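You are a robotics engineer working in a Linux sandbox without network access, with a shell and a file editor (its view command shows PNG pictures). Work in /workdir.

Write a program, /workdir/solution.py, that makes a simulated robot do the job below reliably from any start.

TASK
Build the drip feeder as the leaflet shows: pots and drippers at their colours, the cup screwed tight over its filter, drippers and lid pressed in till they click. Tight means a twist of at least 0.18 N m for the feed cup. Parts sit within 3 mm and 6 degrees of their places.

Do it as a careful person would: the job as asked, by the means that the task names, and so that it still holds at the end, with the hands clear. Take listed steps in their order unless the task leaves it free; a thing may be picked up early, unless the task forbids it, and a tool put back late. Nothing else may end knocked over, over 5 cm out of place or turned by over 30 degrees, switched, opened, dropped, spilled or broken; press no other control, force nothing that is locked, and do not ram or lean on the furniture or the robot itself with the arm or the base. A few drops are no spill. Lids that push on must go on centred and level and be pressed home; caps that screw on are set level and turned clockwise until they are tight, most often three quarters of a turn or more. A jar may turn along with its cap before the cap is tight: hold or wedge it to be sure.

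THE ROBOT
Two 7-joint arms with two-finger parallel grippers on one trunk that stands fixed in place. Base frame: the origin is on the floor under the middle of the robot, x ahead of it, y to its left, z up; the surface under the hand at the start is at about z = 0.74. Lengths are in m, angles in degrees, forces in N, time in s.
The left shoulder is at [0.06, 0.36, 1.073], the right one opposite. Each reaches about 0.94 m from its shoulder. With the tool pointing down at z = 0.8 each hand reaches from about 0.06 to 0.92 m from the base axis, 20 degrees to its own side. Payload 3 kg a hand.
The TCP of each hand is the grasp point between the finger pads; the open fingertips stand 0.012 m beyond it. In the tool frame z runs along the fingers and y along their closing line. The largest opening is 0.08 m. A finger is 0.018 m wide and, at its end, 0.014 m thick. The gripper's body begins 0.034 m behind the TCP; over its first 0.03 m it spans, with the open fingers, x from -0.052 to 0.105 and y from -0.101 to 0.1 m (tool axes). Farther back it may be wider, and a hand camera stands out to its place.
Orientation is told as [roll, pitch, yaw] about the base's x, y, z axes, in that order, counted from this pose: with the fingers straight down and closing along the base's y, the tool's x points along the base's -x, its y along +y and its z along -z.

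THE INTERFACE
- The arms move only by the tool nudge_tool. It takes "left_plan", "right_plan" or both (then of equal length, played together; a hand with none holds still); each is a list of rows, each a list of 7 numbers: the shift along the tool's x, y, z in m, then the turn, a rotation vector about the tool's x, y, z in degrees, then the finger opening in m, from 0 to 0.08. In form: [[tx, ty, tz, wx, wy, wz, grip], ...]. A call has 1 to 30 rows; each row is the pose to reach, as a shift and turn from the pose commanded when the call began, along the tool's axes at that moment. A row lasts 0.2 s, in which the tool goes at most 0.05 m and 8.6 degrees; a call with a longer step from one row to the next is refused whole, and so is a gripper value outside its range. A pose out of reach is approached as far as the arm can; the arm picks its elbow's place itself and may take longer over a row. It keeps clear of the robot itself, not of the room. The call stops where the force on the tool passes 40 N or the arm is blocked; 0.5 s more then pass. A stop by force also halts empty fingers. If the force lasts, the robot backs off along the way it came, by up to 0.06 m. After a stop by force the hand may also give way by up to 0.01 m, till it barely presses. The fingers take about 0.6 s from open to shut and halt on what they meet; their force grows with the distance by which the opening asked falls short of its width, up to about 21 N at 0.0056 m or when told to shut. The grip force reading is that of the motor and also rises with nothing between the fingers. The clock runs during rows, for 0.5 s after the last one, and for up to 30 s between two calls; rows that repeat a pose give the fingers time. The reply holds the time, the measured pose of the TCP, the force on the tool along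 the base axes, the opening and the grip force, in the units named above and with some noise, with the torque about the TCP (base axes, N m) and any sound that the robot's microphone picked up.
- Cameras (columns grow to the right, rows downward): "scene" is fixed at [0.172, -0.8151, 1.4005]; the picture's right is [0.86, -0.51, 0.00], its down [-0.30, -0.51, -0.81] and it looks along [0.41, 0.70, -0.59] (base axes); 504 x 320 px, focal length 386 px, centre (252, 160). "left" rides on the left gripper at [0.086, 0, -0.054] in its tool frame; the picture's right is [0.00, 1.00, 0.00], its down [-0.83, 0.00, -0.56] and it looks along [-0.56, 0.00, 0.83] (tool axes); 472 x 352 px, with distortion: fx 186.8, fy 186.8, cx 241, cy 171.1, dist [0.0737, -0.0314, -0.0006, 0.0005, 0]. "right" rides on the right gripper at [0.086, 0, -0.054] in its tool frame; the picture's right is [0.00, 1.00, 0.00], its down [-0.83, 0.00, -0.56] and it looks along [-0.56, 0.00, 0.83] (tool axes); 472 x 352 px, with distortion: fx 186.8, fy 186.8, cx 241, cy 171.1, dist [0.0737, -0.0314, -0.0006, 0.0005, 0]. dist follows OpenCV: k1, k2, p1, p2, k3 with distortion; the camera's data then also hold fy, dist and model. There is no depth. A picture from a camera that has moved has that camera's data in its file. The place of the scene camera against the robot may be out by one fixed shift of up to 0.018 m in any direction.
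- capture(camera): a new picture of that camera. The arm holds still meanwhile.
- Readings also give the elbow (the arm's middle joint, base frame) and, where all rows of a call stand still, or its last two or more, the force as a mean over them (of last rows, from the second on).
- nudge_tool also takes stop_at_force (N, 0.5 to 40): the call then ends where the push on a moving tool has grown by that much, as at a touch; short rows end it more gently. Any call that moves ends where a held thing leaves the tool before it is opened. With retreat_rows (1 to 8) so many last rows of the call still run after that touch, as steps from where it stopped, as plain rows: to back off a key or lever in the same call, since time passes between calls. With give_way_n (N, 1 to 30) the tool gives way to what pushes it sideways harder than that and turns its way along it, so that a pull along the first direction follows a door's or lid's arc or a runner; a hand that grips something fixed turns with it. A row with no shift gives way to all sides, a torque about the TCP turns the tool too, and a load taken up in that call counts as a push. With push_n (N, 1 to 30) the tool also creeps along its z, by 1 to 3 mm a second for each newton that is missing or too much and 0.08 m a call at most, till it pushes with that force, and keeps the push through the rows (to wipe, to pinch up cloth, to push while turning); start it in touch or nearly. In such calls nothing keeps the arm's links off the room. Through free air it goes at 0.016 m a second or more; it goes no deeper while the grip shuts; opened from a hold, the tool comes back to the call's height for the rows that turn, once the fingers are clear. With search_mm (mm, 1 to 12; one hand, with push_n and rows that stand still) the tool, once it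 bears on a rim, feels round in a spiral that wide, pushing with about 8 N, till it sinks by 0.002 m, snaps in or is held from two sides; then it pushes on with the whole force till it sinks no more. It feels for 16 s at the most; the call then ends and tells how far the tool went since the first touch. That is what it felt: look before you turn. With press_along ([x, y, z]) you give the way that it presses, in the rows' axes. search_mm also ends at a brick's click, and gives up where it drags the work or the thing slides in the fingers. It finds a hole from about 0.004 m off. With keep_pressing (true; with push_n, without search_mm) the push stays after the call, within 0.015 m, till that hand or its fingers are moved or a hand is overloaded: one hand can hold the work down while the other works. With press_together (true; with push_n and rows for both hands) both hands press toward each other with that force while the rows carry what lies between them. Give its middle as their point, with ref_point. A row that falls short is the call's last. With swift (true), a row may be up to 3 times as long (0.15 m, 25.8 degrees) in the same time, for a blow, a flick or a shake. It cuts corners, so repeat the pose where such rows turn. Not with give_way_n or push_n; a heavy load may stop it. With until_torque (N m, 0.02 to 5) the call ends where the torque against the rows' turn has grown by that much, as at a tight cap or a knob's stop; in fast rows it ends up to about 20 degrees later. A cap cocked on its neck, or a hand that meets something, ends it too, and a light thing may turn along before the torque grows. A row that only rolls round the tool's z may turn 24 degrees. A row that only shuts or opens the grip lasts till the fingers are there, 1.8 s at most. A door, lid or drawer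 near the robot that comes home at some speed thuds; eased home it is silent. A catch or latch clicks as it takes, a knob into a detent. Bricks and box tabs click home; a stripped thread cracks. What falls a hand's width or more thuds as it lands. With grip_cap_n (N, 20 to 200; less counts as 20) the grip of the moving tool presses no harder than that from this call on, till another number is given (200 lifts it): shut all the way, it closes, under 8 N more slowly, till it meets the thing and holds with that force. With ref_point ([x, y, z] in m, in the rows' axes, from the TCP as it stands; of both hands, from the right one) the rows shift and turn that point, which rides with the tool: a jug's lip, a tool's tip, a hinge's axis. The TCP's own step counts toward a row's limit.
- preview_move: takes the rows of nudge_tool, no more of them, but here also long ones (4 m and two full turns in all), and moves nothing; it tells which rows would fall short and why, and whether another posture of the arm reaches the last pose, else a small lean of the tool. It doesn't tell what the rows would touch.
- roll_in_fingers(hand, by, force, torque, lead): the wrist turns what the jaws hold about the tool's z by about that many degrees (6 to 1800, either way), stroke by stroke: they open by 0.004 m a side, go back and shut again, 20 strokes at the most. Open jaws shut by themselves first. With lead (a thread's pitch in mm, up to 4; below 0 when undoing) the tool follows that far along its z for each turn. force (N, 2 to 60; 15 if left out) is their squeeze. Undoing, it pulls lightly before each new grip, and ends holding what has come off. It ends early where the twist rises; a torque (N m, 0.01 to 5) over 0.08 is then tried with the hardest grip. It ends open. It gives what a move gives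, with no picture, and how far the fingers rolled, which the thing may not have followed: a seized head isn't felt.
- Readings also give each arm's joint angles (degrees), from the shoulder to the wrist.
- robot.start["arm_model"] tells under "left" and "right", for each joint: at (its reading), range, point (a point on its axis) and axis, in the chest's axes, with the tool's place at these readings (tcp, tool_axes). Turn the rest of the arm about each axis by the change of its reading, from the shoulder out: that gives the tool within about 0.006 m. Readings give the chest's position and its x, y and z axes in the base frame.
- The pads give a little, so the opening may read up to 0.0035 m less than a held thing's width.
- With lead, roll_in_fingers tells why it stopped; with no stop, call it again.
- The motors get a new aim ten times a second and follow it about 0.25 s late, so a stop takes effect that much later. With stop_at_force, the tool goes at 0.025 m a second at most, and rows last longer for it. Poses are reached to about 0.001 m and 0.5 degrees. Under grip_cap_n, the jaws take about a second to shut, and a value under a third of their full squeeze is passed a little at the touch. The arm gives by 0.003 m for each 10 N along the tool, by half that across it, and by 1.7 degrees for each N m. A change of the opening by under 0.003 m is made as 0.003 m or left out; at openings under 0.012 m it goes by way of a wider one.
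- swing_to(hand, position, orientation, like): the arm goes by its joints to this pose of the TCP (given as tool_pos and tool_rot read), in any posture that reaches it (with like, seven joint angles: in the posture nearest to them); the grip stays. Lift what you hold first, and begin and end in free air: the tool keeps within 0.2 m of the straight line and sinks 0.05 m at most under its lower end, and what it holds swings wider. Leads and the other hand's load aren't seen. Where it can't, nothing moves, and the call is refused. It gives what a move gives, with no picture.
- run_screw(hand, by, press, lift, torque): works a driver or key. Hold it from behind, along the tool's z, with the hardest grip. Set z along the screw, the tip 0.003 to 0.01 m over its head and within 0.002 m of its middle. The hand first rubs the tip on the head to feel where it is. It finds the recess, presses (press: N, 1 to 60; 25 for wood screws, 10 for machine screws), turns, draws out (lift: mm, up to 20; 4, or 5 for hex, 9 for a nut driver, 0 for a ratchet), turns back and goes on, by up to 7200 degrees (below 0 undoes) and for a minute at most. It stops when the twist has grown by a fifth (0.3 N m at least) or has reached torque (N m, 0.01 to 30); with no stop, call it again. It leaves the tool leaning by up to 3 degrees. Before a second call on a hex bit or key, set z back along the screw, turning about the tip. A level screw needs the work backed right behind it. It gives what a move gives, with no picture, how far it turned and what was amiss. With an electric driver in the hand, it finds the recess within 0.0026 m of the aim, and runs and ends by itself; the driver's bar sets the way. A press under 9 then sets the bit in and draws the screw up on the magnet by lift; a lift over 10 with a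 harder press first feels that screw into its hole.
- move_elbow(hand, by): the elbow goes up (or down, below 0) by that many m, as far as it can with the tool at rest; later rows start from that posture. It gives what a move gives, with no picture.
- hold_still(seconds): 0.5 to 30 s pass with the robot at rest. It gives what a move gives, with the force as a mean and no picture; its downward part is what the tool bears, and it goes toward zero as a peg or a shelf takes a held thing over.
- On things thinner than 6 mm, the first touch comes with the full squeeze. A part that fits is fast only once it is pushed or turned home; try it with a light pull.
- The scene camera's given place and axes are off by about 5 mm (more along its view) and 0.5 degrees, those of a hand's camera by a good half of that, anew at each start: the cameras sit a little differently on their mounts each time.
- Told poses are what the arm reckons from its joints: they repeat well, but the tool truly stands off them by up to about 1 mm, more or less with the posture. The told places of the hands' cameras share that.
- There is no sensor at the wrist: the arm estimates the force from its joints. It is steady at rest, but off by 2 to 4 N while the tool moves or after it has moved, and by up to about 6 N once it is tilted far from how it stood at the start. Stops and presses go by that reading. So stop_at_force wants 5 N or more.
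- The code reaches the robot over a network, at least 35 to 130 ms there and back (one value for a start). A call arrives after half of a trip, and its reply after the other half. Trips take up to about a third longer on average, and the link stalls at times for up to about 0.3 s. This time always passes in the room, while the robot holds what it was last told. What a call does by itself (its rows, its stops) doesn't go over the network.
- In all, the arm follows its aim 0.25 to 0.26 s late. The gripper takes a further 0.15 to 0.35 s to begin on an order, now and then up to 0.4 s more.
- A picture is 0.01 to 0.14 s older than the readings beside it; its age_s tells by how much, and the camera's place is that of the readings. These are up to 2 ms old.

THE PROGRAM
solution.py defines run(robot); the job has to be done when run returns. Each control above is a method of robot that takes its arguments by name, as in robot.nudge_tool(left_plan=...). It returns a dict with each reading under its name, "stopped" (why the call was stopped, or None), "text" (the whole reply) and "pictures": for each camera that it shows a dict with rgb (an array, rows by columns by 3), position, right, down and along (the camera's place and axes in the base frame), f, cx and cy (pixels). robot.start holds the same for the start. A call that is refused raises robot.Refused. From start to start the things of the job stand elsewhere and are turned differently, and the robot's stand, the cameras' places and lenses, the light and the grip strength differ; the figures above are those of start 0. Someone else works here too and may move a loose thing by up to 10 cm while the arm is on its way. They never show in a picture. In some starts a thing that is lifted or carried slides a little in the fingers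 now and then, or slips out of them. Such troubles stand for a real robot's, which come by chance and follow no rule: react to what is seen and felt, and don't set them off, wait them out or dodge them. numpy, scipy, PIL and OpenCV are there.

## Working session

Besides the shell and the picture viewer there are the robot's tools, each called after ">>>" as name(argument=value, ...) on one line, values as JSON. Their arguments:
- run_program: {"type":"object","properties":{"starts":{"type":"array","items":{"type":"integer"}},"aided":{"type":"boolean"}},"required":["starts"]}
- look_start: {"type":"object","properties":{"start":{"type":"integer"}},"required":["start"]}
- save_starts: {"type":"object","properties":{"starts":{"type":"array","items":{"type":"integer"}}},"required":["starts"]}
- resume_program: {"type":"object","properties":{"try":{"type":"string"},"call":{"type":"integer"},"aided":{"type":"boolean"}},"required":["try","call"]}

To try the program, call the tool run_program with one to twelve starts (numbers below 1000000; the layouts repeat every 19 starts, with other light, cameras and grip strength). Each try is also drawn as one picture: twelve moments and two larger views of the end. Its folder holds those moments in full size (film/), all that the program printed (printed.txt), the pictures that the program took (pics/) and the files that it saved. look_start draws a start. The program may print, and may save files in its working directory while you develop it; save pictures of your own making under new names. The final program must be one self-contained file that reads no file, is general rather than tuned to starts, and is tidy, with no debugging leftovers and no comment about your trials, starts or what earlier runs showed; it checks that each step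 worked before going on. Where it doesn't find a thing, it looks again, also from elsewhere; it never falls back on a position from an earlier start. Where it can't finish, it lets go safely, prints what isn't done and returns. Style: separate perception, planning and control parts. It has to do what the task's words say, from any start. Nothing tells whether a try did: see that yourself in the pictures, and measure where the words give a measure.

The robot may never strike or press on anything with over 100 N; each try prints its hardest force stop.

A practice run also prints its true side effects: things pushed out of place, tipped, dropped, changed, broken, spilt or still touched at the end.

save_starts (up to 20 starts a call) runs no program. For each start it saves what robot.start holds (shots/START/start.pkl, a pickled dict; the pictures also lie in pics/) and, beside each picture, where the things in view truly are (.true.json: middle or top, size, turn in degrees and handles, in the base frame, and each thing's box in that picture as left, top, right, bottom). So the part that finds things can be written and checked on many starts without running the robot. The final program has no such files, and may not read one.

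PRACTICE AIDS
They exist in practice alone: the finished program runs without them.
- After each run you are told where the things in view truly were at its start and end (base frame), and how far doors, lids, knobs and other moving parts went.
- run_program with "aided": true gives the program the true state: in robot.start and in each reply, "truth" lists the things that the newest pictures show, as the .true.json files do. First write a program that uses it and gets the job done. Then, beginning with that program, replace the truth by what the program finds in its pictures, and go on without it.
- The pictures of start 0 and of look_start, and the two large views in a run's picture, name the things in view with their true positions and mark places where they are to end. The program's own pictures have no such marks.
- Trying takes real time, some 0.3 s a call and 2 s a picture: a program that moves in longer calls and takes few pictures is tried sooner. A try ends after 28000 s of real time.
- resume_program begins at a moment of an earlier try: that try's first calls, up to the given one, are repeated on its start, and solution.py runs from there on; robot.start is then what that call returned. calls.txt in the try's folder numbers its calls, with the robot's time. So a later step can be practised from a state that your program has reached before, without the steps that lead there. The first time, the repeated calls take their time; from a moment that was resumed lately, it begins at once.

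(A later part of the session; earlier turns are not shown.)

```bash
cd /workdir; cat dev/parts/p7_control.py dev/dbg.py
```

```text
# ======================================================================================
# Control
# ======================================================================================

class Slipped(Trouble):
    """The held thing has left the fingers."""


class Hands:
    """Moves the arms and keeps the newest readings."""

    def __init__(self, robot):
        self.robot, self.readings, self.clicks = robot, dict(robot.start), 0
        self.asked = {hand: min(self.width(hand), 0.08) for hand in HANDS}

    def tool(self, hand):
        return tool_pose(self.readings[hand + "_tool_pos"], self.readings[hand + "_tool_rot"])

    def posture(self, hand):
        return np.radians(self.readings[hand + "_joint angles"])

    def width(self, hand):
        return self.readings[hand + "_grip_width"]

    def call(self, name, **arguments):
        try:
            reply = getattr(self.robot, name)(**arguments)
        except self.robot.Refused as refusal:
            raise Trouble(f"{name} was refused: {refusal}") from None
        self.readings.update(reply)
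        self.clicks += any(line.startswith("heard") and ("snap" in line or "click" in line)
                           for line in reply["text"].splitlines())
        if "left the tool" in (reply.get("stopped") or ""):
            raise Slipped("it slipped out of the fingers")
        return reply

    def nudge(self, hand, steps, **options):
        rows = [[*map(float, step), float(self.asked[hand])] for step in steps]
        return self.call("nudge_tool", **{hand + "_plan": rows}, **options)["stopped"]

    def slide(self, hand, goal, speed, **options):
        """Goes straight to a pose, easing in and out, and settles there; gives why it was stopped, if it was."""
        step = inverse(self.tool(hand)) @ goal
        step = np.r_[step[:3, 3], rotation_vector(step)]
        length = max(np.linalg.norm(step[:3]) / (0.2 * speed), np.linalg.norm(step[3:]) / 4.0)
        count = int(np.clip(np.ceil(length), 1, 28))
        shares = (1 - np.cos(np.pi * np.arange(1, count + 1) / count)) / 2
        return self.nudge(hand, np.outer([*shares, 1, 1], step), **options)

    def move(self, hand, goal, speed=0.08, within=0.002):
        """Slides to a pose through free air."""
        for _ in range(3):
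            stopped = self.slide(hand, goal, speed)
            miss = np.linalg.norm(self.tool(hand)[:3, 3] - goal[:3, 3])
            if stopped or miss < within:
                break
        if stopped or miss > 0.005:
            raise Trouble(f"the {hand} hand ended {1000 * miss:.0f} mm short ({stopped})")

    def lower(self, hand, goal, speed=0.014, force=7.0):
        """Slides down to a pose, or to a touch that is felt twice; gives how far above the pose the tool has stayed."""
        for _ in range(2):
            stopped = self.slide(hand, goal, speed, stop_at_force=force)
            short = self.tool(hand)[2, 3] - goal[2, 3]
            if not stopped or short < 0.003:
                break
        return short

    def downward(self, hand):
        return self.tool(hand)[:3, :3].T @ -UP

    def press(self, hand, depth, force):
        """Bears slowly down, through the arm's give, with at most about that force, and eases off again."""
        start, down = self.tool(hand)[2, 3], np.r_[self.downward(hand), 0.0, 0.0, 0.0]
        if not self.nudge(hand, np.outer([*np.linspace(0.0, depth, 17)[1:], depth, depth], down), stop_at_force=force):
            given = depth - (start - self.tool(hand)[2, 3])
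            self.nudge(hand, np.outer([0.5, 1.0, 1.0], -0.9 * given * down))

    def feel_in(self, hand):
        """From a touch on a rim, feels round for the opening."""
        self.nudge(hand, np.zeros((3, 6)), push_n=9.0, search_mm=4.0, press_along=self.downward(hand).tolist())

    def swing(self, hand, goal, posture):
        orientation = Rotation.from_matrix((goal @ FINGERS_DOWN)[:3, :3]).as_euler("xyz", degrees=True)
        stopped = self.call("swing_to", hand=hand, position=goal[:3, 3].tolist(), orientation=orientation.tolist(),
                            like=np.degrees(posture).tolist())["stopped"]
        if stopped:
            raise Trouble(f"the {hand} arm was stopped on its way ({stopped})")

    def grip(self, hand, opening):
        if abs(opening - self.asked[hand]) > 0.001:
            self.asked[hand] = opening
            self.nudge(hand, np.zeros((1, 6)))
        return self.width(hand)

    def roll(self, hand, angle, torque):
        """Screws what lies between the jaws; gives how far they rolled and whether the torque was reached."""
        reply = self.call("roll_in_fingers", hand=hand, by=angle, force=20.0, torque=torque, lead=THREAD_PITCH_MM)
        self.asked[hand] = min(self.width(hand), 0.08)
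        return reply["fingers rolled"], "rose to the torque" in reply["text"]

    def picture(self, hand):
        return self.robot.capture(camera=hand)["pictures"][hand]


class Pilot:
    """Takes the hands, and what they hold, from place to place among known things."""

    def __init__(self, robot):
        self.hands = Hands(robot)
        self.arms = {hand: Arm(robot.start, hand) for hand in HANDS}
        self.cameras = {hand: Camera(robot.start["pictures"][hand], self.hands.tool(hand)) for hand in HANDS}
        self.hand, self.parked = "right", set()     # the hand at work, and those that are out of the way
        self.work = None                            # the tool pose that the hand has come down toward

    def travel(self, hand, goal, posture, things, load=np.zeros((0, 3))):
        """Swings to a pose, with the other arm out of the way; the load is given as points in the tool frame."""
        self.rise()
        self.park(HANDS[1 - HANDS.index(hand)], things)
        self.hand = hand
        self.parked.discard(hand)
        self.follow(hand, goal, posture, things, load)

    def follow(self, hand, goal, posture, things, load=np.zeros((0, 3))):
        arm = self.arms[hand]
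        body = np.vstack([finger_balls(self.hands.width(hand)), PALM_BALLS, np.c_[load, np.zeros(len(load))]])
        route = plan_route(arm, self.hands.posture(hand), posture, body, things)
        for tool, joints in zip([*arm.forward(route)[0][:-1], goal], route):
            self.hands.swing(hand, tool, joints)
        self.hands.nudge(hand, np.zeros((1, 6)))

    def park(self, hand, things):
        if hand not in self.parked:
            arm = self.arms[hand]
            tool = tool_pose((0.35, 0.52 * arm.side, 1.08), (0, 0, 0))
            self.follow(hand, tool, arm.solve(tool[None])[0][0], things)
            self.parked.add(hand)

    def poise(self, work, height, within=0.002):
        """Comes down from hovering to a height over a tool pose."""
        self.work = work
        self.hands.move(self.hand, raised(work, height), within=within)

    def rise(self):
        """Goes straight up from the work, if the hand is down at it, and back to hovering."""
        if self.work is not None:
            tool = self.hands.tool(self.hand)
            foot = raised(tool, (self.work - tool)[2, 3])
            if (tool - foot)[2, 3] < STROKE - 0.002:
                self.hands.move(self.hand, raised(foot, STROKE), 0.05)
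            self.hands.move(self.hand, self.arms[self.hand].drawn_in(raised(foot, HOVER)[None])[0])
            self.work = None

    def view(self, hand):
        return View(self.cameras[hand], self.hands.picture(hand), round(self.hands.width(hand), 4))

    def look(self, hand, target, yaw, slant, distance, things):
        """A list with one view of a target, or with none if the arm finds no way to it."""
        viewpoint = plan_viewpoint(self.arms[hand], self.cameras[hand], np.array(target), yaw, slant, distance, things)
        if viewpoint is None:
            return []
        self.travel(hand, *viewpoint, things)
        self.hands.grip(hand, 0.08)
        return [self.view(hand)]




# ---- dev wrapper: log to log.txt, pictures of fits to fit_*.jpg
import pickle as _pk, time as _t, builtins as _b
_LOG=[]; _S={'n':0,'truth':{},'t0':_t.time(),'clock':0}; _PICS=[]
def _log(*a):
    _LOG.append(f"[{_S['n']} {_S['clock']:.0f}s] "+' '.join(str(x) for x in a)); open('log.txt','a').write(_LOG[-1]+'\n')
def print(*a):
    _log('PRINT',*a)
    if not str(a[0]).startswith('fitted'): _b.print(*a)
def _r(x,k=1e3,d=1): return str((np.asarray(x,float)*k).round(d).tolist()).replace(' ','')
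_REC=[]
def _rec(kind,thing,views,others,**k): _REC.append(dict(kind=kind,name=thing.name,pose=thing.pose,views=[v.n for v in views],others=[(o.name,o.pose) for o in others],truth=dict(_S['truth']),**k))
def _tr(name):
    for n,t in _S['truth'].items():
        if all(w in n for w in name.split()) and (name!='cup' or 'lid' not in n) and 'centre' in t: return t
def _err(p):
    t=_tr(p.name)
    return '' if t is None or p.pose is None else f"ERR{_r(p.middle-t['centre'])} tilt {angle_between(p.axis,UP):.1f}/{t.get('tilt')}"
_call=Hands.call
def _c(self,name,**a):
    _S['n']+=1
    try: return _call(self,name,**a)
    finally:
        r=self.readings; _S['clock']=r.get('clock',0)
        for t in r.get('truth') or []: _S['truth'][t['name']]=t
        h=a.get('hand') or ('left' if 'left_plan' in a else 'right')
        ex=[l.replace('the force on the tool changed by as much as was asked','TOUCH').split('; the commanded')[0][:220] for l in r.get('text','').split('\n') if not l.startswith(('left','right','chest','clock','stops so'))]
        o={k:v for k,v in a.items() if k in('stop_at_force','push_n','by')}
        if ex: _log('   ',name[:5],*o.values(),r[h+'_tool_pos'],r[h+'_force'],r[h+'_grip_width'],*ex)
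Hands.call=_c
_pic=Hands.picture
def _p(self,hand):
    _S['n']+=1; p=_pic(self,hand); return p
Hands.picture=_p
_view=Pilot.view
def _v(self,hand):
    v=_view(self,hand); v.n=_S['n']; v.hand=hand; v.opening=round(self.hands.width(hand),4)
    if _S['truth']: self.hands.nudge(hand,np.zeros((1,6)))
    _PICS.append(v); return v
Pilot.view=_v
def _draw(tag,things,v,others=()):
    sc=2; im=cv2.resize((255*(v.rgb.clip(0,255)/255)**.75).astype(np.uint8),None,fx=sc,fy=sc,interpolation=cv2.INTER_CUBIC)
    for t in things:
        try: e=Edges(t,v,[o for o in others if o.name!=t.name],2)
        except Exception: continue
        for a,tr,u in zip(v.project(carry(t.pose,e.points)),e.trust,e.support()):
            cv2.circle(im,tuple(int(c) for c in ((a+.5)*sc-.5).round()),1,(0,255,0) if u>.5 else (255,0,255) if tr>.3 else (0,128,255),-1)
    cv2.imwrite(f"fit_{v.n:03d}_{tag}.jpg",im[:,:,::-1])
_fp=fit_pose; _LAST=[]
def fit_pose(*a,**k):
    f=_fp(*a,**k); _LAST.append(f); del _LAST[:-4]; return f
_fh=fit_held
def fit_held(part,view,held):
    _rec('held',part.at(view.tool@held),[view],()); h=_fh(part,view,held); d=h@shift(*part.shape.middle); d0=held@shift(*part.shape.middle)
    _log('  held',part.name,'shares',_r([f.share for f in _LAST[-2:]],1,2),'d',_r((d-d0)[:3,3]),_r(rotation_vector(h@inverse(held)),1),_err(part.at(view.tool@h)))
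    _draw('held',[part.at(view.tool@h)],view); return h
_rm=Scene.remeasure
def _rem(self,thing,views,spreads,hidden_by=()):
    _rec('base',thing,views,[*self.known(thing),*hidden_by]); p0=thing.pose; ok=_rm(self,thing,views,spreads,hidden_by); f=_LAST[-1]
    _log('  remeasure',thing.name,ok,round(f.share,2),round(f.seen,2),_r((f.pose-p0)[:3,3]),_r(rotation_vector(f.pose@inverse(p0)),1),_err(thing) if thing.name not in('board','stand') else _r(thing.pose[:3,3]))
    if thing.name!='board': _draw('base',[thing.at(f.pose),*hidden_by],views[-1],[*self.known(),*hidden_by])
    return ok
Scene.remeasure=_rem
_se=Scene.seated
def _sea(self,part,views):
    _rec('seat',part.at(part.home),views,self.known(part)); ok=_se(self,part,views); f=_LAST[-1]
    _log('  seated',part.name,ok,round(f.share,2),round(f.seen,2),_r(part.at(f.pose).middle-part.at(part.home).middle),round(misplacement(part,f.pose)[1],1),_err(part.at(part.home)))
    if not ok: _draw('seat'+part.name.replace(' ',''),[part.at(f.pose)],views[0],self.known())
    return ok
Scene.seated=_sea
_st=settle
def settle(thing,views,others,*a):
    f=_st(thing,views,others,*a)
    if not a: _rec('settle',thing,views,others); _log('  settle',thing.name,round(f.share,2),f.doubt,_r(thing.at(f.pose).middle-thing.middle),_err(thing.at(f.pose))); _draw('part',[thing.at(f.pose)],views[-1],others)
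    return f
_sr=search
def search(thing,views,others):
    f=_sr(thing,views,others)
    _log(' search',thing.name,None if f is None else f"{f.share:.2f} {_r(thing.at(f.pose).middle,1,3)} {angle_between(f.pose[:3,2],UP):.0f} {_err(thing.at(f.pose))}")
    _rec('search',thing,views,others,found=None if f is None else f.pose)
    return f
_pt=plan_transfer
def plan_transfer(arms,part,*a,**k):
    t0=_t.time(); t=_pt(arms,part,*a,**k)
    _log('PLAN',part.name,'NONE' if np.isinf(t.cost) else f"{t.pick.hand} c{t.cost:.1f} tilt{angle_between(t.pick.tool[:3,2],-UP):.0f} lean{angle_between(t.grasp.frames[0,0,:3,2],-UP):.0f} w{t.grasp.widths[0]*1e3:.0f}/{t.pick.opening*1e3:.0f} final={t.final}",f'{_t.time()-t0:.1f}s'); return t
_cal=calibrate
def calibrate(views,*a):
    r=_cal(views,*a); e=views[0].camera.error; _log('calibrate',_r(e[:3,3]),_r(rotation_vector(e),1,2),round(r[1],2),_r(r[0][:3,3]),_r(views[0].camera.balance,1,2)); return r
_run=run
def run(robot):
    for t in robot.start.get('truth') or []: _S['truth'][t['name']]=t
    try: _run(robot)
    finally:
        _log('END real',round(_t.time()-_S['t0']),'cpu',round(_t.process_time()))
        _pk.dump(dict(rec=_REC,start={k:v for k,v in robot.start.items() if k!='truth'},cams={v.hand:(v.camera.error,v.camera.balance) for v in _PICS},
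            views={v.n:dict(hand=v.hand,told=v.told,opening=v.opening,png=cv2.imencode('.png',v.rgb.clip(0,255).round().astype(np.uint8))[1]) for v in _PICS}),open('rec.pkl','wb'))
_mv=Hands.slide
def _m(self,hand,goal,speed,**o):
    r=_mv(self,hand,goal,speed,**o); d=self.tool(hand)-goal
    if not r: _log('      slide miss',_r(d[:3,3]),_r(rotation_vector(self.tool(hand)@inverse(goal)),1,2),*o.values())
    return r
Hands.slide=_m
```

```bash
cd /workdir; cat dev/parts/p8_job.py
```

```text
# ======================================================================================
# The job
# ======================================================================================

ATTEMPTS = 10           # transfers and retries for one part
CUP_TORQUE = 0.27       # in N m, well over the 0.18 that is asked
# Looks of each hand: a target in the stand's frame (y toward the hand's own side), yaw, slant and distance.
SURVEY = ((0.02, 0.0, -15, 20, 0.24), (0.04, 0.02, -70, 35, 0.27), (-0.09, 0.27, 0, 15, 0.30),
          (0.07, 0.27, 0, 22, 0.28), (0.0, 0.36, 70, 25, 0.30))


class Finder:
    """Takes the cameras round the table to learn where things are."""

    def __init__(self, pilot):
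        self.pilot, self.scene = pilot, None

    def find_stand(self):
        for hand, x, y, yaw in (("right", 0.66, -0.08, 10), ("left", 0.68, 0.05, -25), ("right", 0.72, -0.2, 40),
                                ("left", 0.6, 0.25, 0), ("right", 0.6, -0.35, 0)):
            for view in self.pilot.look(hand, (x, y, LEVELS[1]), yaw, 18, 0.40, ()):
                found = find_stand(view)
                if found:
                    self.scene = Scene(*found)
                    self.scene.leaflet = find_leaflet([view], self.scene.board)
                    return
        raise Trouble("the stand was not found")

    def survey(self):
        """Finds the stand, calibrates each hand's camera on it, and finds the parts."""
        self.find_stand()
        scene, views = self.scene, []
        for hand in reversed(HANDS):
            side, own = self.pilot.arms[hand].side, []
            for x, y, yaw, slant, distance in SURVEY:
                target = carry(scene.stand.pose, (x, side * y, -0.005))
                own += self.pilot.look(hand, target, side * yaw, slant, distance, scene.known())
            balance_colours(own, scene.board)
            scene.stand.pose = calibrate(own, scene.stand, ())[0]
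            scene.board.pose = scene.stand.pose @ shift(BOARD_X, 0.0, -STAND_THICKNESS)
            views += own
        scene.leaflet = find_leaflet(views[::2], scene.board)
        scene.search(scene.parts, views)
        for part in scene.parts:
            if part.pose is None:
                self.find(part, 10)

    def find(self, part, looks=33):
        """Looks for a part: round about where it was lost, then all over the table, then from other sides."""
        scene, views, centre = self.scene, [], self.scene.board.middle
        points = [centre + (x, y, 0.0) for y in (-0.5, -0.25, 0.0, 0.25, 0.5) for x in (-0.22, 0.02)]
        stops = []
        if part.lost_at is not None:
            near = np.array([min(part.lost_at[0], centre[0] + 0.1), part.lost_at[1], LEVELS[1]])
            points.sort(key=lambda point: np.linalg.norm(point - near))
            stops = [(near, yaw) for yaw in (0, 50, -50)]
        stops += [(point, yaw) for yaw in (0, 60, -60) for point in points]
        for number, (point, yaw) in enumerate(stops[:looks]):
            hand = self.pilot.hand if abs(point[1]) < 0.15 else HANDS[int(point[1] < 0)]
            views += self.pilot.look(hand, point, yaw, 18, 0.28, scene.known())
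            if number:
                scene.search([part], views[-6:])
            if part.pose is not None:
                return True
        return False

    def recheck(self, part, views):
        """Measures a loose part anew from close by, and sees that its neighbours are still where they were."""
        scene = self.scene
        scene.remeasure(scene.board, views, [0.0015, 0.0015, 0.0002, 0.01, 0.01, 0.1])
        fit = settle(part, views, scene.known(part))
        if fit.share < 0.45:
            part.lose(part.middle)
            raise Trouble("it is no longer where it was")
        part.pose = fit.pose
        for other in scene.loose_near(part.middle, 0.13, part) if len(views) == 1 else ():
            if scene.gone(other, views[0]):
                other.lose(other.middle)
                self.find(other, 6)
                raise Trouble(f"the {other.name} beside it is no longer where it was")

    def sees_seated(self, part):
        """Whether a part is seen in its seat, from where the hand is or else from two more sides."""
        pilot, scene = self.pilot, self.scene
        views = [pilot.view(pilot.hand)]
        if scene.seated(part, views):
            return True
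        for yaw in 45, -45:
            views += pilot.look(pilot.hand, part.middle, yaw, 30, 0.2, scene.known())
        scene.remeasure(part.base, views, BASE_SPREADS)
        return scene.seated(part, views)


class Handler:
    """Takes parts up and puts them down, with one hand at a time."""

    def __init__(self, pilot, finder):
        self.pilot, self.hands, self.finder, self.scene = pilot, pilot.hands, finder, finder.scene
        self.load, self.held = None, None       # the part in the hand and its pose in the tool frame

    @property
    def tool(self):
        return self.hands.tool(self.pilot.hand)

    def stance(self, part, grasp, drop=0.0, near=None):
        """How the working hand best stands at a part in a given grasp."""
        hand, things = self.pilot.hand, [thing for thing in self.scene.known() if thing.name != part.name]
        stance = Station({hand: self.pilot.arms[hand]}, part, grasp, things, drop).stance(near=near)
        if not np.isfinite(stance.cost):
            raise Trouble("there is no room for the hand")
        return stance

    def load_stance(self, goal, drop=0.0, near=None):
        grasp = single_grasp(self.load, self.held, self.hands.width(self.pilot.hand))
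        return self.stance(self.load.at(goal), grasp, drop, near)

    def go_over(self, stance):
        load = np.zeros((0, 3)) if self.load is None else carry(self.held, self.load.shape.skin)
        self.pilot.travel(stance.hand, stance.hover, stance.posture, self.scene.known(), load)

    def pick(self, part, transfer):
        hands, stance, hand, views = self.hands, transfer.pick, transfer.pick.hand, []
        self.go_over(stance)
        for _ in range(2):
            hands.grip(hand, stance.opening)
            views.append(self.pilot.view(hand))
            self.finder.recheck(part, views)
            stance = self.stance(part, transfer.grasp, near=self.tool)
            if np.linalg.norm((stance.tool - transfer.pick.tool)[:3, 3]) > 0.015:
                raise Trouble("it lies elsewhere than it seemed to")
            self.pilot.poise(stance.tool, STROKE)
        hands.grip(hand, stance.opening)
        short = hands.lower(hand, stance.tool, 0.02, 8.0)
        width = hands.grip(hand, 0.0) if short < 0.003 else 0.0
        if abs(width - transfer.grasp.widths[0]) > 0.004:
            part.failures += (stance.tool,)
            hands.grip(hand, stance.opening)
            raise Trouble(f"the grasp failed, {1000 * short:.0f} mm short and {1000 * width:.0f} mm wide")
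        self.load, self.held = part, inverse(self.tool) @ part.pose
        part.lose(part.middle)
        self.pilot.rise()

    def let_go(self, opening):
        self.load.pose, self.load = self.tool @ self.held, None
        self.hands.grip(self.pilot.hand, opening)

    def set_down(self, goal):
        """Sets the load down on the table and sees how it has come to lie."""
        part, hand = self.load, self.pilot.hand
        self.go_over(self.load_stance(goal))
        self.held = fit_held(part, self.pilot.view(hand), self.held)
        stance = self.load_stance(goal, near=self.tool)
        self.pilot.poise(stance.tool, STROKE)
        self.pilot.poise(stance.tool, 0.012)
        self.hands.lower(hand, raised(stance.tool, -0.001))
        self.let_go(stance.opening)
        self.pilot.rise()
        fit = settle(part, [self.pilot.view(hand)], self.scene.known(part))
        part.pose = fit.pose
        if fit.share < 0.6:
            part.lose(part.middle)

    def set_aside(self):
        """Sets the load down at the free place where that is easiest."""
        part, places = self.load.at(self.tool @ self.held), []
        for release, _ in stopovers(part, self.scene.board, self.scene.known()):
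            with suppress(Trouble):
                places.append((self.load_stance(release).cost, release))
        if not places:
            raise Trouble("there is no place to set it down")
        self.set_down(min(places, key=lambda place: place[0])[1])

    def align(self, above):
        """Brings the load over its seat, measuring both in the same pictures."""
        part, grasped = self.load, self.held
        self.go_over(self.load_stance(raised(part.home, above), part.drop))
        for within in 0.002, 0.0004:
            view = self.pilot.view(self.pilot.hand)
            self.held = fit_held(part, view, grasped)
            if not self.scene.remeasure(part.base, [view], BASE_SPREADS, [part.at(view.tool @ self.held)]):
                raise Trouble(f"the {part.base.name} is not seen where it was")
            stance = self.load_stance(raised(part.home, above), part.drop, self.tool)
            self.pilot.poise(stance.tool, min(part.depth + 0.009 - above - stance.rise, STROKE), within)
        return stance

    def insert(self, above=0.0):
        """Lowers the load into its seat, or to a given height over it; gives the opening with which to let go."""
        hand, stance = self.pilot.hand, self.align(above)
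        if self.hands.lower(hand, raised(stance.tool, -0.001)) > 0.0045:
            self.hands.feel_in(hand)
        short = (self.tool - stance.tool)[2, 3]
        if short > 0.0035:
            raise Trouble(f"it stuck {1000 * short:.0f} mm over its seat")
        return stance.opening

    def recover(self, trouble):
        """Brings the hand clear after a trouble."""
        if isinstance(trouble, Slipped) and self.load is not None:
            self.load.lose(self.tool[:3, 3])
            self.load = None
        self.pilot.rise()


class Builder:
    """Builds the feeder step by step, checking each step before the next."""

    def __init__(self, pilot, finder):
        self.pilot, self.hands, self.finder, self.scene = pilot, pilot.hands, finder, finder.scene
        self.handler = Handler(pilot, finder)

    def build(self):
        for part in self.scene.parts:
            self.fit(part)
            print(f"fitted the {part.name}")

    def fit(self, part):
        handler, setbacks = self.handler, 0
        for _ in range(ATTEMPTS):
            try:
                if handler.load is not None and (setbacks > 1 or handler.load is not part):
                    handler.set_aside()
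                setbacks = setbacks if handler.load else 0
                self.advance(part)
            except Trouble as trouble:
                print(f"{part.name}: {trouble}")
                setbacks += 1
                try:
                    handler.recover(trouble)
                except Slipped as slip:
                    handler.recover(slip)
            if part.fitted:
                return
        raise Trouble(f"the {part.name} could not be fitted")

    def advance(self, part):
        """Takes a part one transfer nearer to its seat, and fastens it once it is there."""
        scene, handler = self.scene, self.handler
        above = THREAD_START if part is scene.cup else 0.0
        if handler.load is None:
            if part.pose is None and not self.finder.find(part):
                raise Trouble("it was not found")
            distance, angle = misplacement(part, part.pose)
            if (distance > 0.004 + above or angle > 7 or part.failures) and not self.fetch(part):
                return
        clicks = self.hands.clicks
        if handler.load is part:
            opening = handler.insert(above)
            if part is scene.lid:
                self.hands.press(self.pilot.hand, 0.008, 25.0)
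            handler.let_go(opening)
        if part is scene.cup:
            self.screw(part)
        elif part is scene.lid or part in scene.drippers:
            self.click(part, clicks)
        self.pilot.rise()
        if self.finder.sees_seated(part):
            part.fitted, part.pose = True, part.home
        else:
            part.lose(part.middle)
            raise Trouble("it is not seen in its seat")

    def fetch(self, part):
        """Picks a part up; gives whether it is then held ready for its seat, rather than set down again on the way."""
        scene, arms = self.scene, self.pilot.arms
        taken, transfer = part, plan_transfer(arms, part, scene.board, scene.known(part))
        for other in scene.loose_near(part.middle, 0.14, part):
            if np.isinf(transfer.cost) and np.isfinite(plan_transfer(arms, part, scene.board, scene.known(part, other)).cost):
                taken, transfer = other, plan_transfer(arms, other, scene.board, scene.known(other), aside=True)
        if np.isinf(transfer.cost):
            part.lose(part.middle)
            raise Trouble("no grasp was found for it")
        self.handler.pick(taken, transfer)
        if not transfer.final:
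            self.handler.set_down(transfer.goal)
        return transfer.final

    def click(self, part, clicks):
        """Presses on top of a part with the shut fingers, harder each time, until a click has been heard."""
        pilot, hands, hand = self.pilot, self.hands, self.pilot.hand
        if hands.clicks > clicks:
            return
        pilot.rise()
        part.pose = part.home
        grasp = from_above(part, part.shape.high[2] + FINGERTIP + 0.002, 0.0)
        self.handler.go_over(self.handler.stance(part, grasp))
        self.scene.remeasure(part.base, [pilot.view(hand)], BASE_SPREADS)
        part.pose = part.home
        stance = self.handler.stance(part, grasp, near=self.handler.tool)
        hands.grip(hand, 0.0)
        pilot.poise(stance.tool, STROKE)
        pilot.poise(stance.tool, 0.015)
        for force in 26.0, 33.0:
            if hands.lower(hand, raised(stance.tool, -0.002)) > 0.006:
                part.failures += (stance.tool,)
                raise Trouble("it stands too high to be pressed")
            hands.press(hand, 0.012, force)
            if hands.clicks > clicks:
                return
        print(f"{part.name}: no click was heard")

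    def screw(self, part):
        """Turns the cup clockwise until the twist has risen to the torque."""
        pilot, hands, hand = self.pilot, self.hands, self.pilot.hand
        part.pose = raised(part.home, THREAD_START)
        grasp = from_above(part, part.sites[0].frame[2, 3] + 0.002, part.sites[0].width)
        if np.linalg.norm(self.handler.tool[:3, 3] - carry(part.pose, grasp.frames[0, 0, :3, 3])) > 0.01:
            stance = self.handler.stance(part, grasp)
            self.handler.go_over(stance)
            hands.grip(hand, stance.opening)
            pilot.poise(stance.tool, STROKE)
        pilot.poise(self.handler.stance(part, grasp, near=self.handler.tool).tool, 0.0)
        turned, tight = 0.0, False
        while not tight and turned < 1800:
            rolled, tight = hands.roll(hand, 360, CUP_TORQUE)
            turned += max(rolled, 30.0)
        hands.grip(hand, 0.075)
        part.pose = part.home
        if not tight:
            raise Trouble("it did not become tight")

    def inspect(self):
        """The parts that are not seen in their seats at the end."""
        scene, views = self.scene, []
        for hand in self.pilot.hand, HANDS[1 - HANDS.index(self.pilot.hand)]:
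            for yaw in 0, -40 * self.pilot.arms[hand].side:
                views += self.pilot.look(hand, carry(scene.stand.pose, (0.02, 0.0, 0.11)), yaw, 45, 0.27, scene.known())
        scene.remeasure(scene.stand, views, BASE_SPREADS)
        return [part for part in scene.parts if part is not scene.filter and not scene.seated(part, views)]

    def leave(self):
        """Sets down what is still held and takes the hands clear."""
        with suppress(Trouble):
            self.pilot.rise()
            if self.handler.load is not None:
                self.handler.set_aside()
        with suppress(Trouble):
            self.pilot.park(self.pilot.hand, self.scene.known())


def run(robot):
    pilot = Pilot(robot)
    finder = Finder(pilot)
    try:
        finder.survey()
    except Trouble as trouble:
        print(f"nothing is done: {trouble}")
        return
    builder = Builder(pilot, finder)
    try:
        builder.build()
        for part in builder.inspect():
            print(f"the {part.name} is not seen in its seat at the end")
    except Trouble as trouble:
        print(f"{trouble}; not done: {', '.join(part.name for part in finder.scene.parts if not part.fitted)}")
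    builder.leave()
```

```bash
cd /workdir; cat dev/parts/p4_search.py
```

```text
LEVELS = TABLE_Z + np.cumsum([0.0, BOARD_THICKNESS, STAND_THICKNESS])
WORK_AREA = (0.25, 1.15), (-0.85, 0.85)


def level_under(point, things):
    """The height of the table, the board or the stand under a point."""
    slabs = [(thing.pose, thing.shape.solids[0]) for thing in things if thing.name in ("board", "stand")]
    return max([TABLE_Z] + [pose[2, 3] for pose, slab in slabs
                            if (np.abs(carry(inverse(pose @ slab.frame), point)[:2]) < slab.half[:2]).all()])


def resting(thing, point, level, tilt, bearing):
    """The pose with the middle over a point, the axis tilted toward a bearing and the lowest point on a level."""
    pose = shift(point[0], point[1]) @ turn(z=bearing) @ turn(y=tilt) @ shift(*-thing.shape.middle)
    return raised(pose, level - thing.at(pose).heights[0])


def level_grid(xs, ys, z):
    return np.stack([*np.meshgrid(xs, ys), np.full((len(ys), len(xs)), z)], axis=-1)


def peaks(image, grid, least, count):
    """The points of a grid at the highest local maxima of an image."""
    found = (image >= cv2.dilate(image, np.ones((7, 7)))) & (image > least)
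    return grid[found][np.argsort(-image[found])][:count]


def clear_sight(view, points, thing, others):
    """Whether each point is in the picture with nothing known in front of it, nor anything of the thing's look behind."""
    alike = {None, "print", thing.paint}
    clear, distances = view.frames(view.project(points)), np.linalg.norm(points - view.eye, axis=1)
    rays = (points - view.eye) / distances[:, None]
    for other in (*others, view.fingers):
        depth, first = other.shape.cast(other.pose, view.eye, rays)
        clear &= ~np.array([(other.paint if solid.paint in SHADES else solid.paint) in alike
                            for solid in other.shape.seen] + [False])[first]
        clear &= depth > distances - min(2 * thing.shape.reach, 0.08)
    return clear


def candidates(thing, views, others):
    """Places over the table where the views agree on a patch of the thing's paint, the likeliest first."""
    cell, size = 0.005, thing.shape.high - thing.shape.low
    grid = level_grid(*(np.arange(low, high, cell) for low, high in WORK_AREA), LEVELS[1] + min(size.min(), 0.05) / 2)
    votes, voters = np.zeros(grid.shape[:2], np.float32), 0.15
    for view in views:
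        pixels, steep = view.project(grid), -unit(grid - view.eye)[..., 2]
        weight = view.frames(pixels) * ramp(steep, 0.45, 0.9)
        painted = sample(view.paint(thing.paint), pixels) * weight
        some = painted > 0.05
        painted[some] *= clear_sight(view, grid[some], thing, others)
        votes, voters = votes + painted, voters + weight
    blur = np.sqrt(size[0] * size[1]) / 3 / cell
    votes = (votes / voters).astype(np.float32)
    patches = cv2.GaussianBlur(votes, (0, 0), blur) - 0.8 * cv2.GaussianBlur(votes, (0, 0), 2.5 * blur)
    return peaks(patches, grid, max(0.02, 0.2 * patches.max()), 6)


def best_views(thing, point, views, others, count=3):
    """The views that show the most around a point, from near and from above."""
    around = point + 0.6 * thing.shape.reach * level_grid(*[np.linspace(-1, 1, 5)] * 2, 0.0).reshape(-1, 3)
    worth = np.array([clear_sight(view, around, thing, others).mean() ** 2 * (view.eye - point)[2]
                      / np.linalg.norm(view.eye - point) ** 2 for view in views])
    return [views[k] for k in np.argsort(-worth)[:count] if worth[k] > 0.12 * worth.max()]


def guesses(thing, point, views, others):
    """Poses near a point whose silhouettes match the paints in the views, with their scores, the best first."""
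    shape, level = thing.shape, level_under(point, others)
    cell = shape.reach / (11 if thing.round else 30)
    half, slack = int(1.6 * shape.reach / cell), 9 if thing.round else 12
    steps = np.arange(-half - slack, half + slack + 1) * cell
    grid = level_grid(point[0] + steps, point[1] + steps, point[2])
    inner = grid[slack:-slack, slack:-slack]
    paints = np.array([thing.paint if solid.paint in SHADES else solid.paint for solid in shape.seen] + [None], object)
    sights = []
    for view in views:
        clear = clear_sight(view, grid.reshape(-1, 3), thing, others).reshape(grid.shape[:2])
        weight = (clear * unit(view.eye - point)[2]).astype(np.float32)
        maps = {paint: (sample(view.paint(paint), view.project(grid)) - 0.3) * weight
                for paint in set(paints) & set(PAINTS)}
        sights.append((view.eye, unit(inner.reshape(-1, 3) - view.eye), maps))

    tilts = {*thing.rests, 30, 55, 100} if thing.round and len(thing.rests) > 2 else thing.rests
    found = []
    for tilt in tilts:
        count = max(1, round(20 * np.sin(np.radians(tilt)))) if thing.round else 60
        for bearing in np.arange(count) * 360 / count:
            pose, score = resting(thing, point, level, tilt, bearing), 0.0
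            for eye, rays, maps in sights:
                first = shape.cast(pose, eye, rays)[1].reshape(inner.shape[:2])
                body = (first >= 0).astype(np.float32)
                rim = cv2.dilate(body, np.ones((5, 5))) - body
                for paint, painted in maps.items():
                    template = (paints == paint)[first] - 0.4 * rim * (paint == thing.paint)
                    score = score + cv2.matchTemplate(painted, template.astype(np.float32), cv2.TM_CCORR)
            row, column = np.unravel_index(score.argmax(), score.shape)
            moved = shift((column - slack) * cell, (row - slack) * cell) @ pose
            found.append((score.max() * (1.0 if tilt in thing.rests else 0.9), moved))
    return sorted(found, key=lambda guess: -guess[0])


def lying_still(thing):
    """The nearest pose in which a thing rests on a level, or None if it is far from any."""
    tilt = angle_between(thing.axis, UP)
    rest = min(thing.rests, key=lambda angle: abs(angle - tilt))
    level = LEVELS[np.abs(LEVELS - thing.heights[0]).argmin()]
    if abs(rest - tilt) > 12 or abs(level - thing.heights[0]) > 0.006:
        return None
    pointer = thing.axis if rest % 180 else thing.pose[:3, 0] * np.cos(np.radians(rest))
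    return resting(thing, thing.middle, level, rest, np.degrees(np.arctan2(pointer[1], pointer[0])))


def settle(thing, views, others, reaches=(6, 3, 2)):
    """Fits a loose thing, freely and as lying still; the free fit must be the clearly better one, and not afloat."""
    lean = 12.0 if thing.round else 2.0
    free = fit_pose(thing, views, others, [0.008, 0.008, 0.003, lean, lean, 12.0], reaches)
    skin = carry(free.pose, thing.shape.skin)
    afloat = abs(gaps(others, skin[None], np.zeros(len(skin)), 0.01).min()) > 0.004
    fits = [replace(free, doubt=0.25 if afloat else 0.1)]
    for start in lying_still(thing), lying_still(thing.at(free.pose)):
        if start is not None:
            fits.append(fit_pose(thing.at(start), views, others, [0.008, 0.008, 0.0005, 0.1, 0.1, 12.0], reaches))
    return max(fits, key=lambda fit: fit.share - fit.doubt)


def search(thing, views, others):
    """The best fit of a thing anywhere in the views, or None."""
    fits = []
    for point in candidates(thing, views, others):
        chosen, tried = best_views(thing, point, views, others), []
        found = guesses(thing, point, chosen, others) if chosen else []
        for score, pose in found:
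            pointer = pose[:3, 2] if thing.round else pose[:3, 0] + pose[:3, 2]
            if len(tried) < 5 and score > 0.6 * found[0][0] > 0 and all(angle_between(pointer, p) > 25 for p in tried):
                tried.append(pointer)
                fit = settle(thing.at(pose), chosen, others, (8, 4, 2))
                if fit.expected > 1.5 * thing.shape.reach and fit.share > 0.5:
                    fits.append(fit)
        if any(fit.share > 0.8 for fit in fits):
            break
    return max(fits, key=lambda fit: fit.merit, default=None)


def find_stand(view):
    """The stand, known by its row of three labels, and the labels' colours along it; None if it is not seen."""
    grid = level_grid(*(np.arange(low, high, 0.003) for low, high in WORK_AREA), LEVELS[2])
    pixels, patches, found = view.project(grid), [], []
    wood = cv2.GaussianBlur(sample(view.paint("mahogany"), pixels), (0, 0), 10)
    for colour in COLOURS:
        painted = cv2.GaussianBlur(sample(view.paint(colour), pixels), (0, 0), 4)
        patches.append([(colour, point) for point in peaks(painted * wood, grid, 0.005, 6)])
    for row in itertools.chain(*(itertools.permutations(three) for three in itertools.product(*patches))):
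        labels, (first, middle, last) = zip(*row)
        along = first - last
        if abs(np.linalg.norm(along) - 2 * SLOTS[0]) < 0.025 and np.linalg.norm((first + last) / 2 - middle) < 0.02:
            pose = shift(*(first + middle + last) / 3) @ turn(z=np.degrees(np.arctan2(-along[0], along[1])))
            stand = Thing("stand", stand_shape(labels), "mahogany", pose @ shift(x=-LABEL_X))
            fit = fit_pose(stand, [view], (), [0.01, 0.01, 0.005, 0.5, 0.5, 4.0], (8, 5, 3, 2))
            found.append((fit.share, stand.at(fit.pose), labels))
    best = max(found, key=lambda entry: entry[0], default=[0.0])
    return best[1:] if best[0] > 0.45 else None


def find_leaflet(views, board):
    """The leaflet stands behind the board: it is where print fills its face and ends at its edges."""
    across, up = (a.ravel() for a in np.meshgrid(np.arange(-0.255, 0.26, 0.01), np.arange(-0.0375, 0.2, 0.015)))
    face = carry(turn(y=20), np.c_[0 * up, across, up])
    signs = np.where((np.abs(across) < 0.21) & (up > 0), 1.0, -1.0)
    places = level_grid(np.arange(0.13, 0.35, 0.005), np.arange(-0.55, 0.55, 0.008), -BOARD_THICKNESS).reshape(-1, 3)
    scores = 0.0
    for view in views:
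        printed = (view.paint("print") - 0.35) * view.unhindered()
        scores += sample(printed, view.project(carry(board.pose, places[:, None] + face))) @ signs
    return Thing("leaflet", leaflet_shape(), "print", board.pose @ shift(*places[scores.argmax()]))


def balance_colours(views, board):
    """Sets a camera's colour balance from the bare ends of the board."""
    ends = level_grid(np.linspace(-0.14, 0.14, 15), np.outer((1, -1), np.linspace(0.19, 0.35, 9)).ravel(), 0.0)
    colours = []
    for view in views:
        points = carry(board.pose, ends.reshape(-1, 3))
        colours += list(sample(view.rgb, view.project(points)[None])[0][clear_sight(view, points, board, ())])
    if len(colours) > 30:
        views[0].camera.balance = BOARD_RGB / np.median(colours, axis=0)
```

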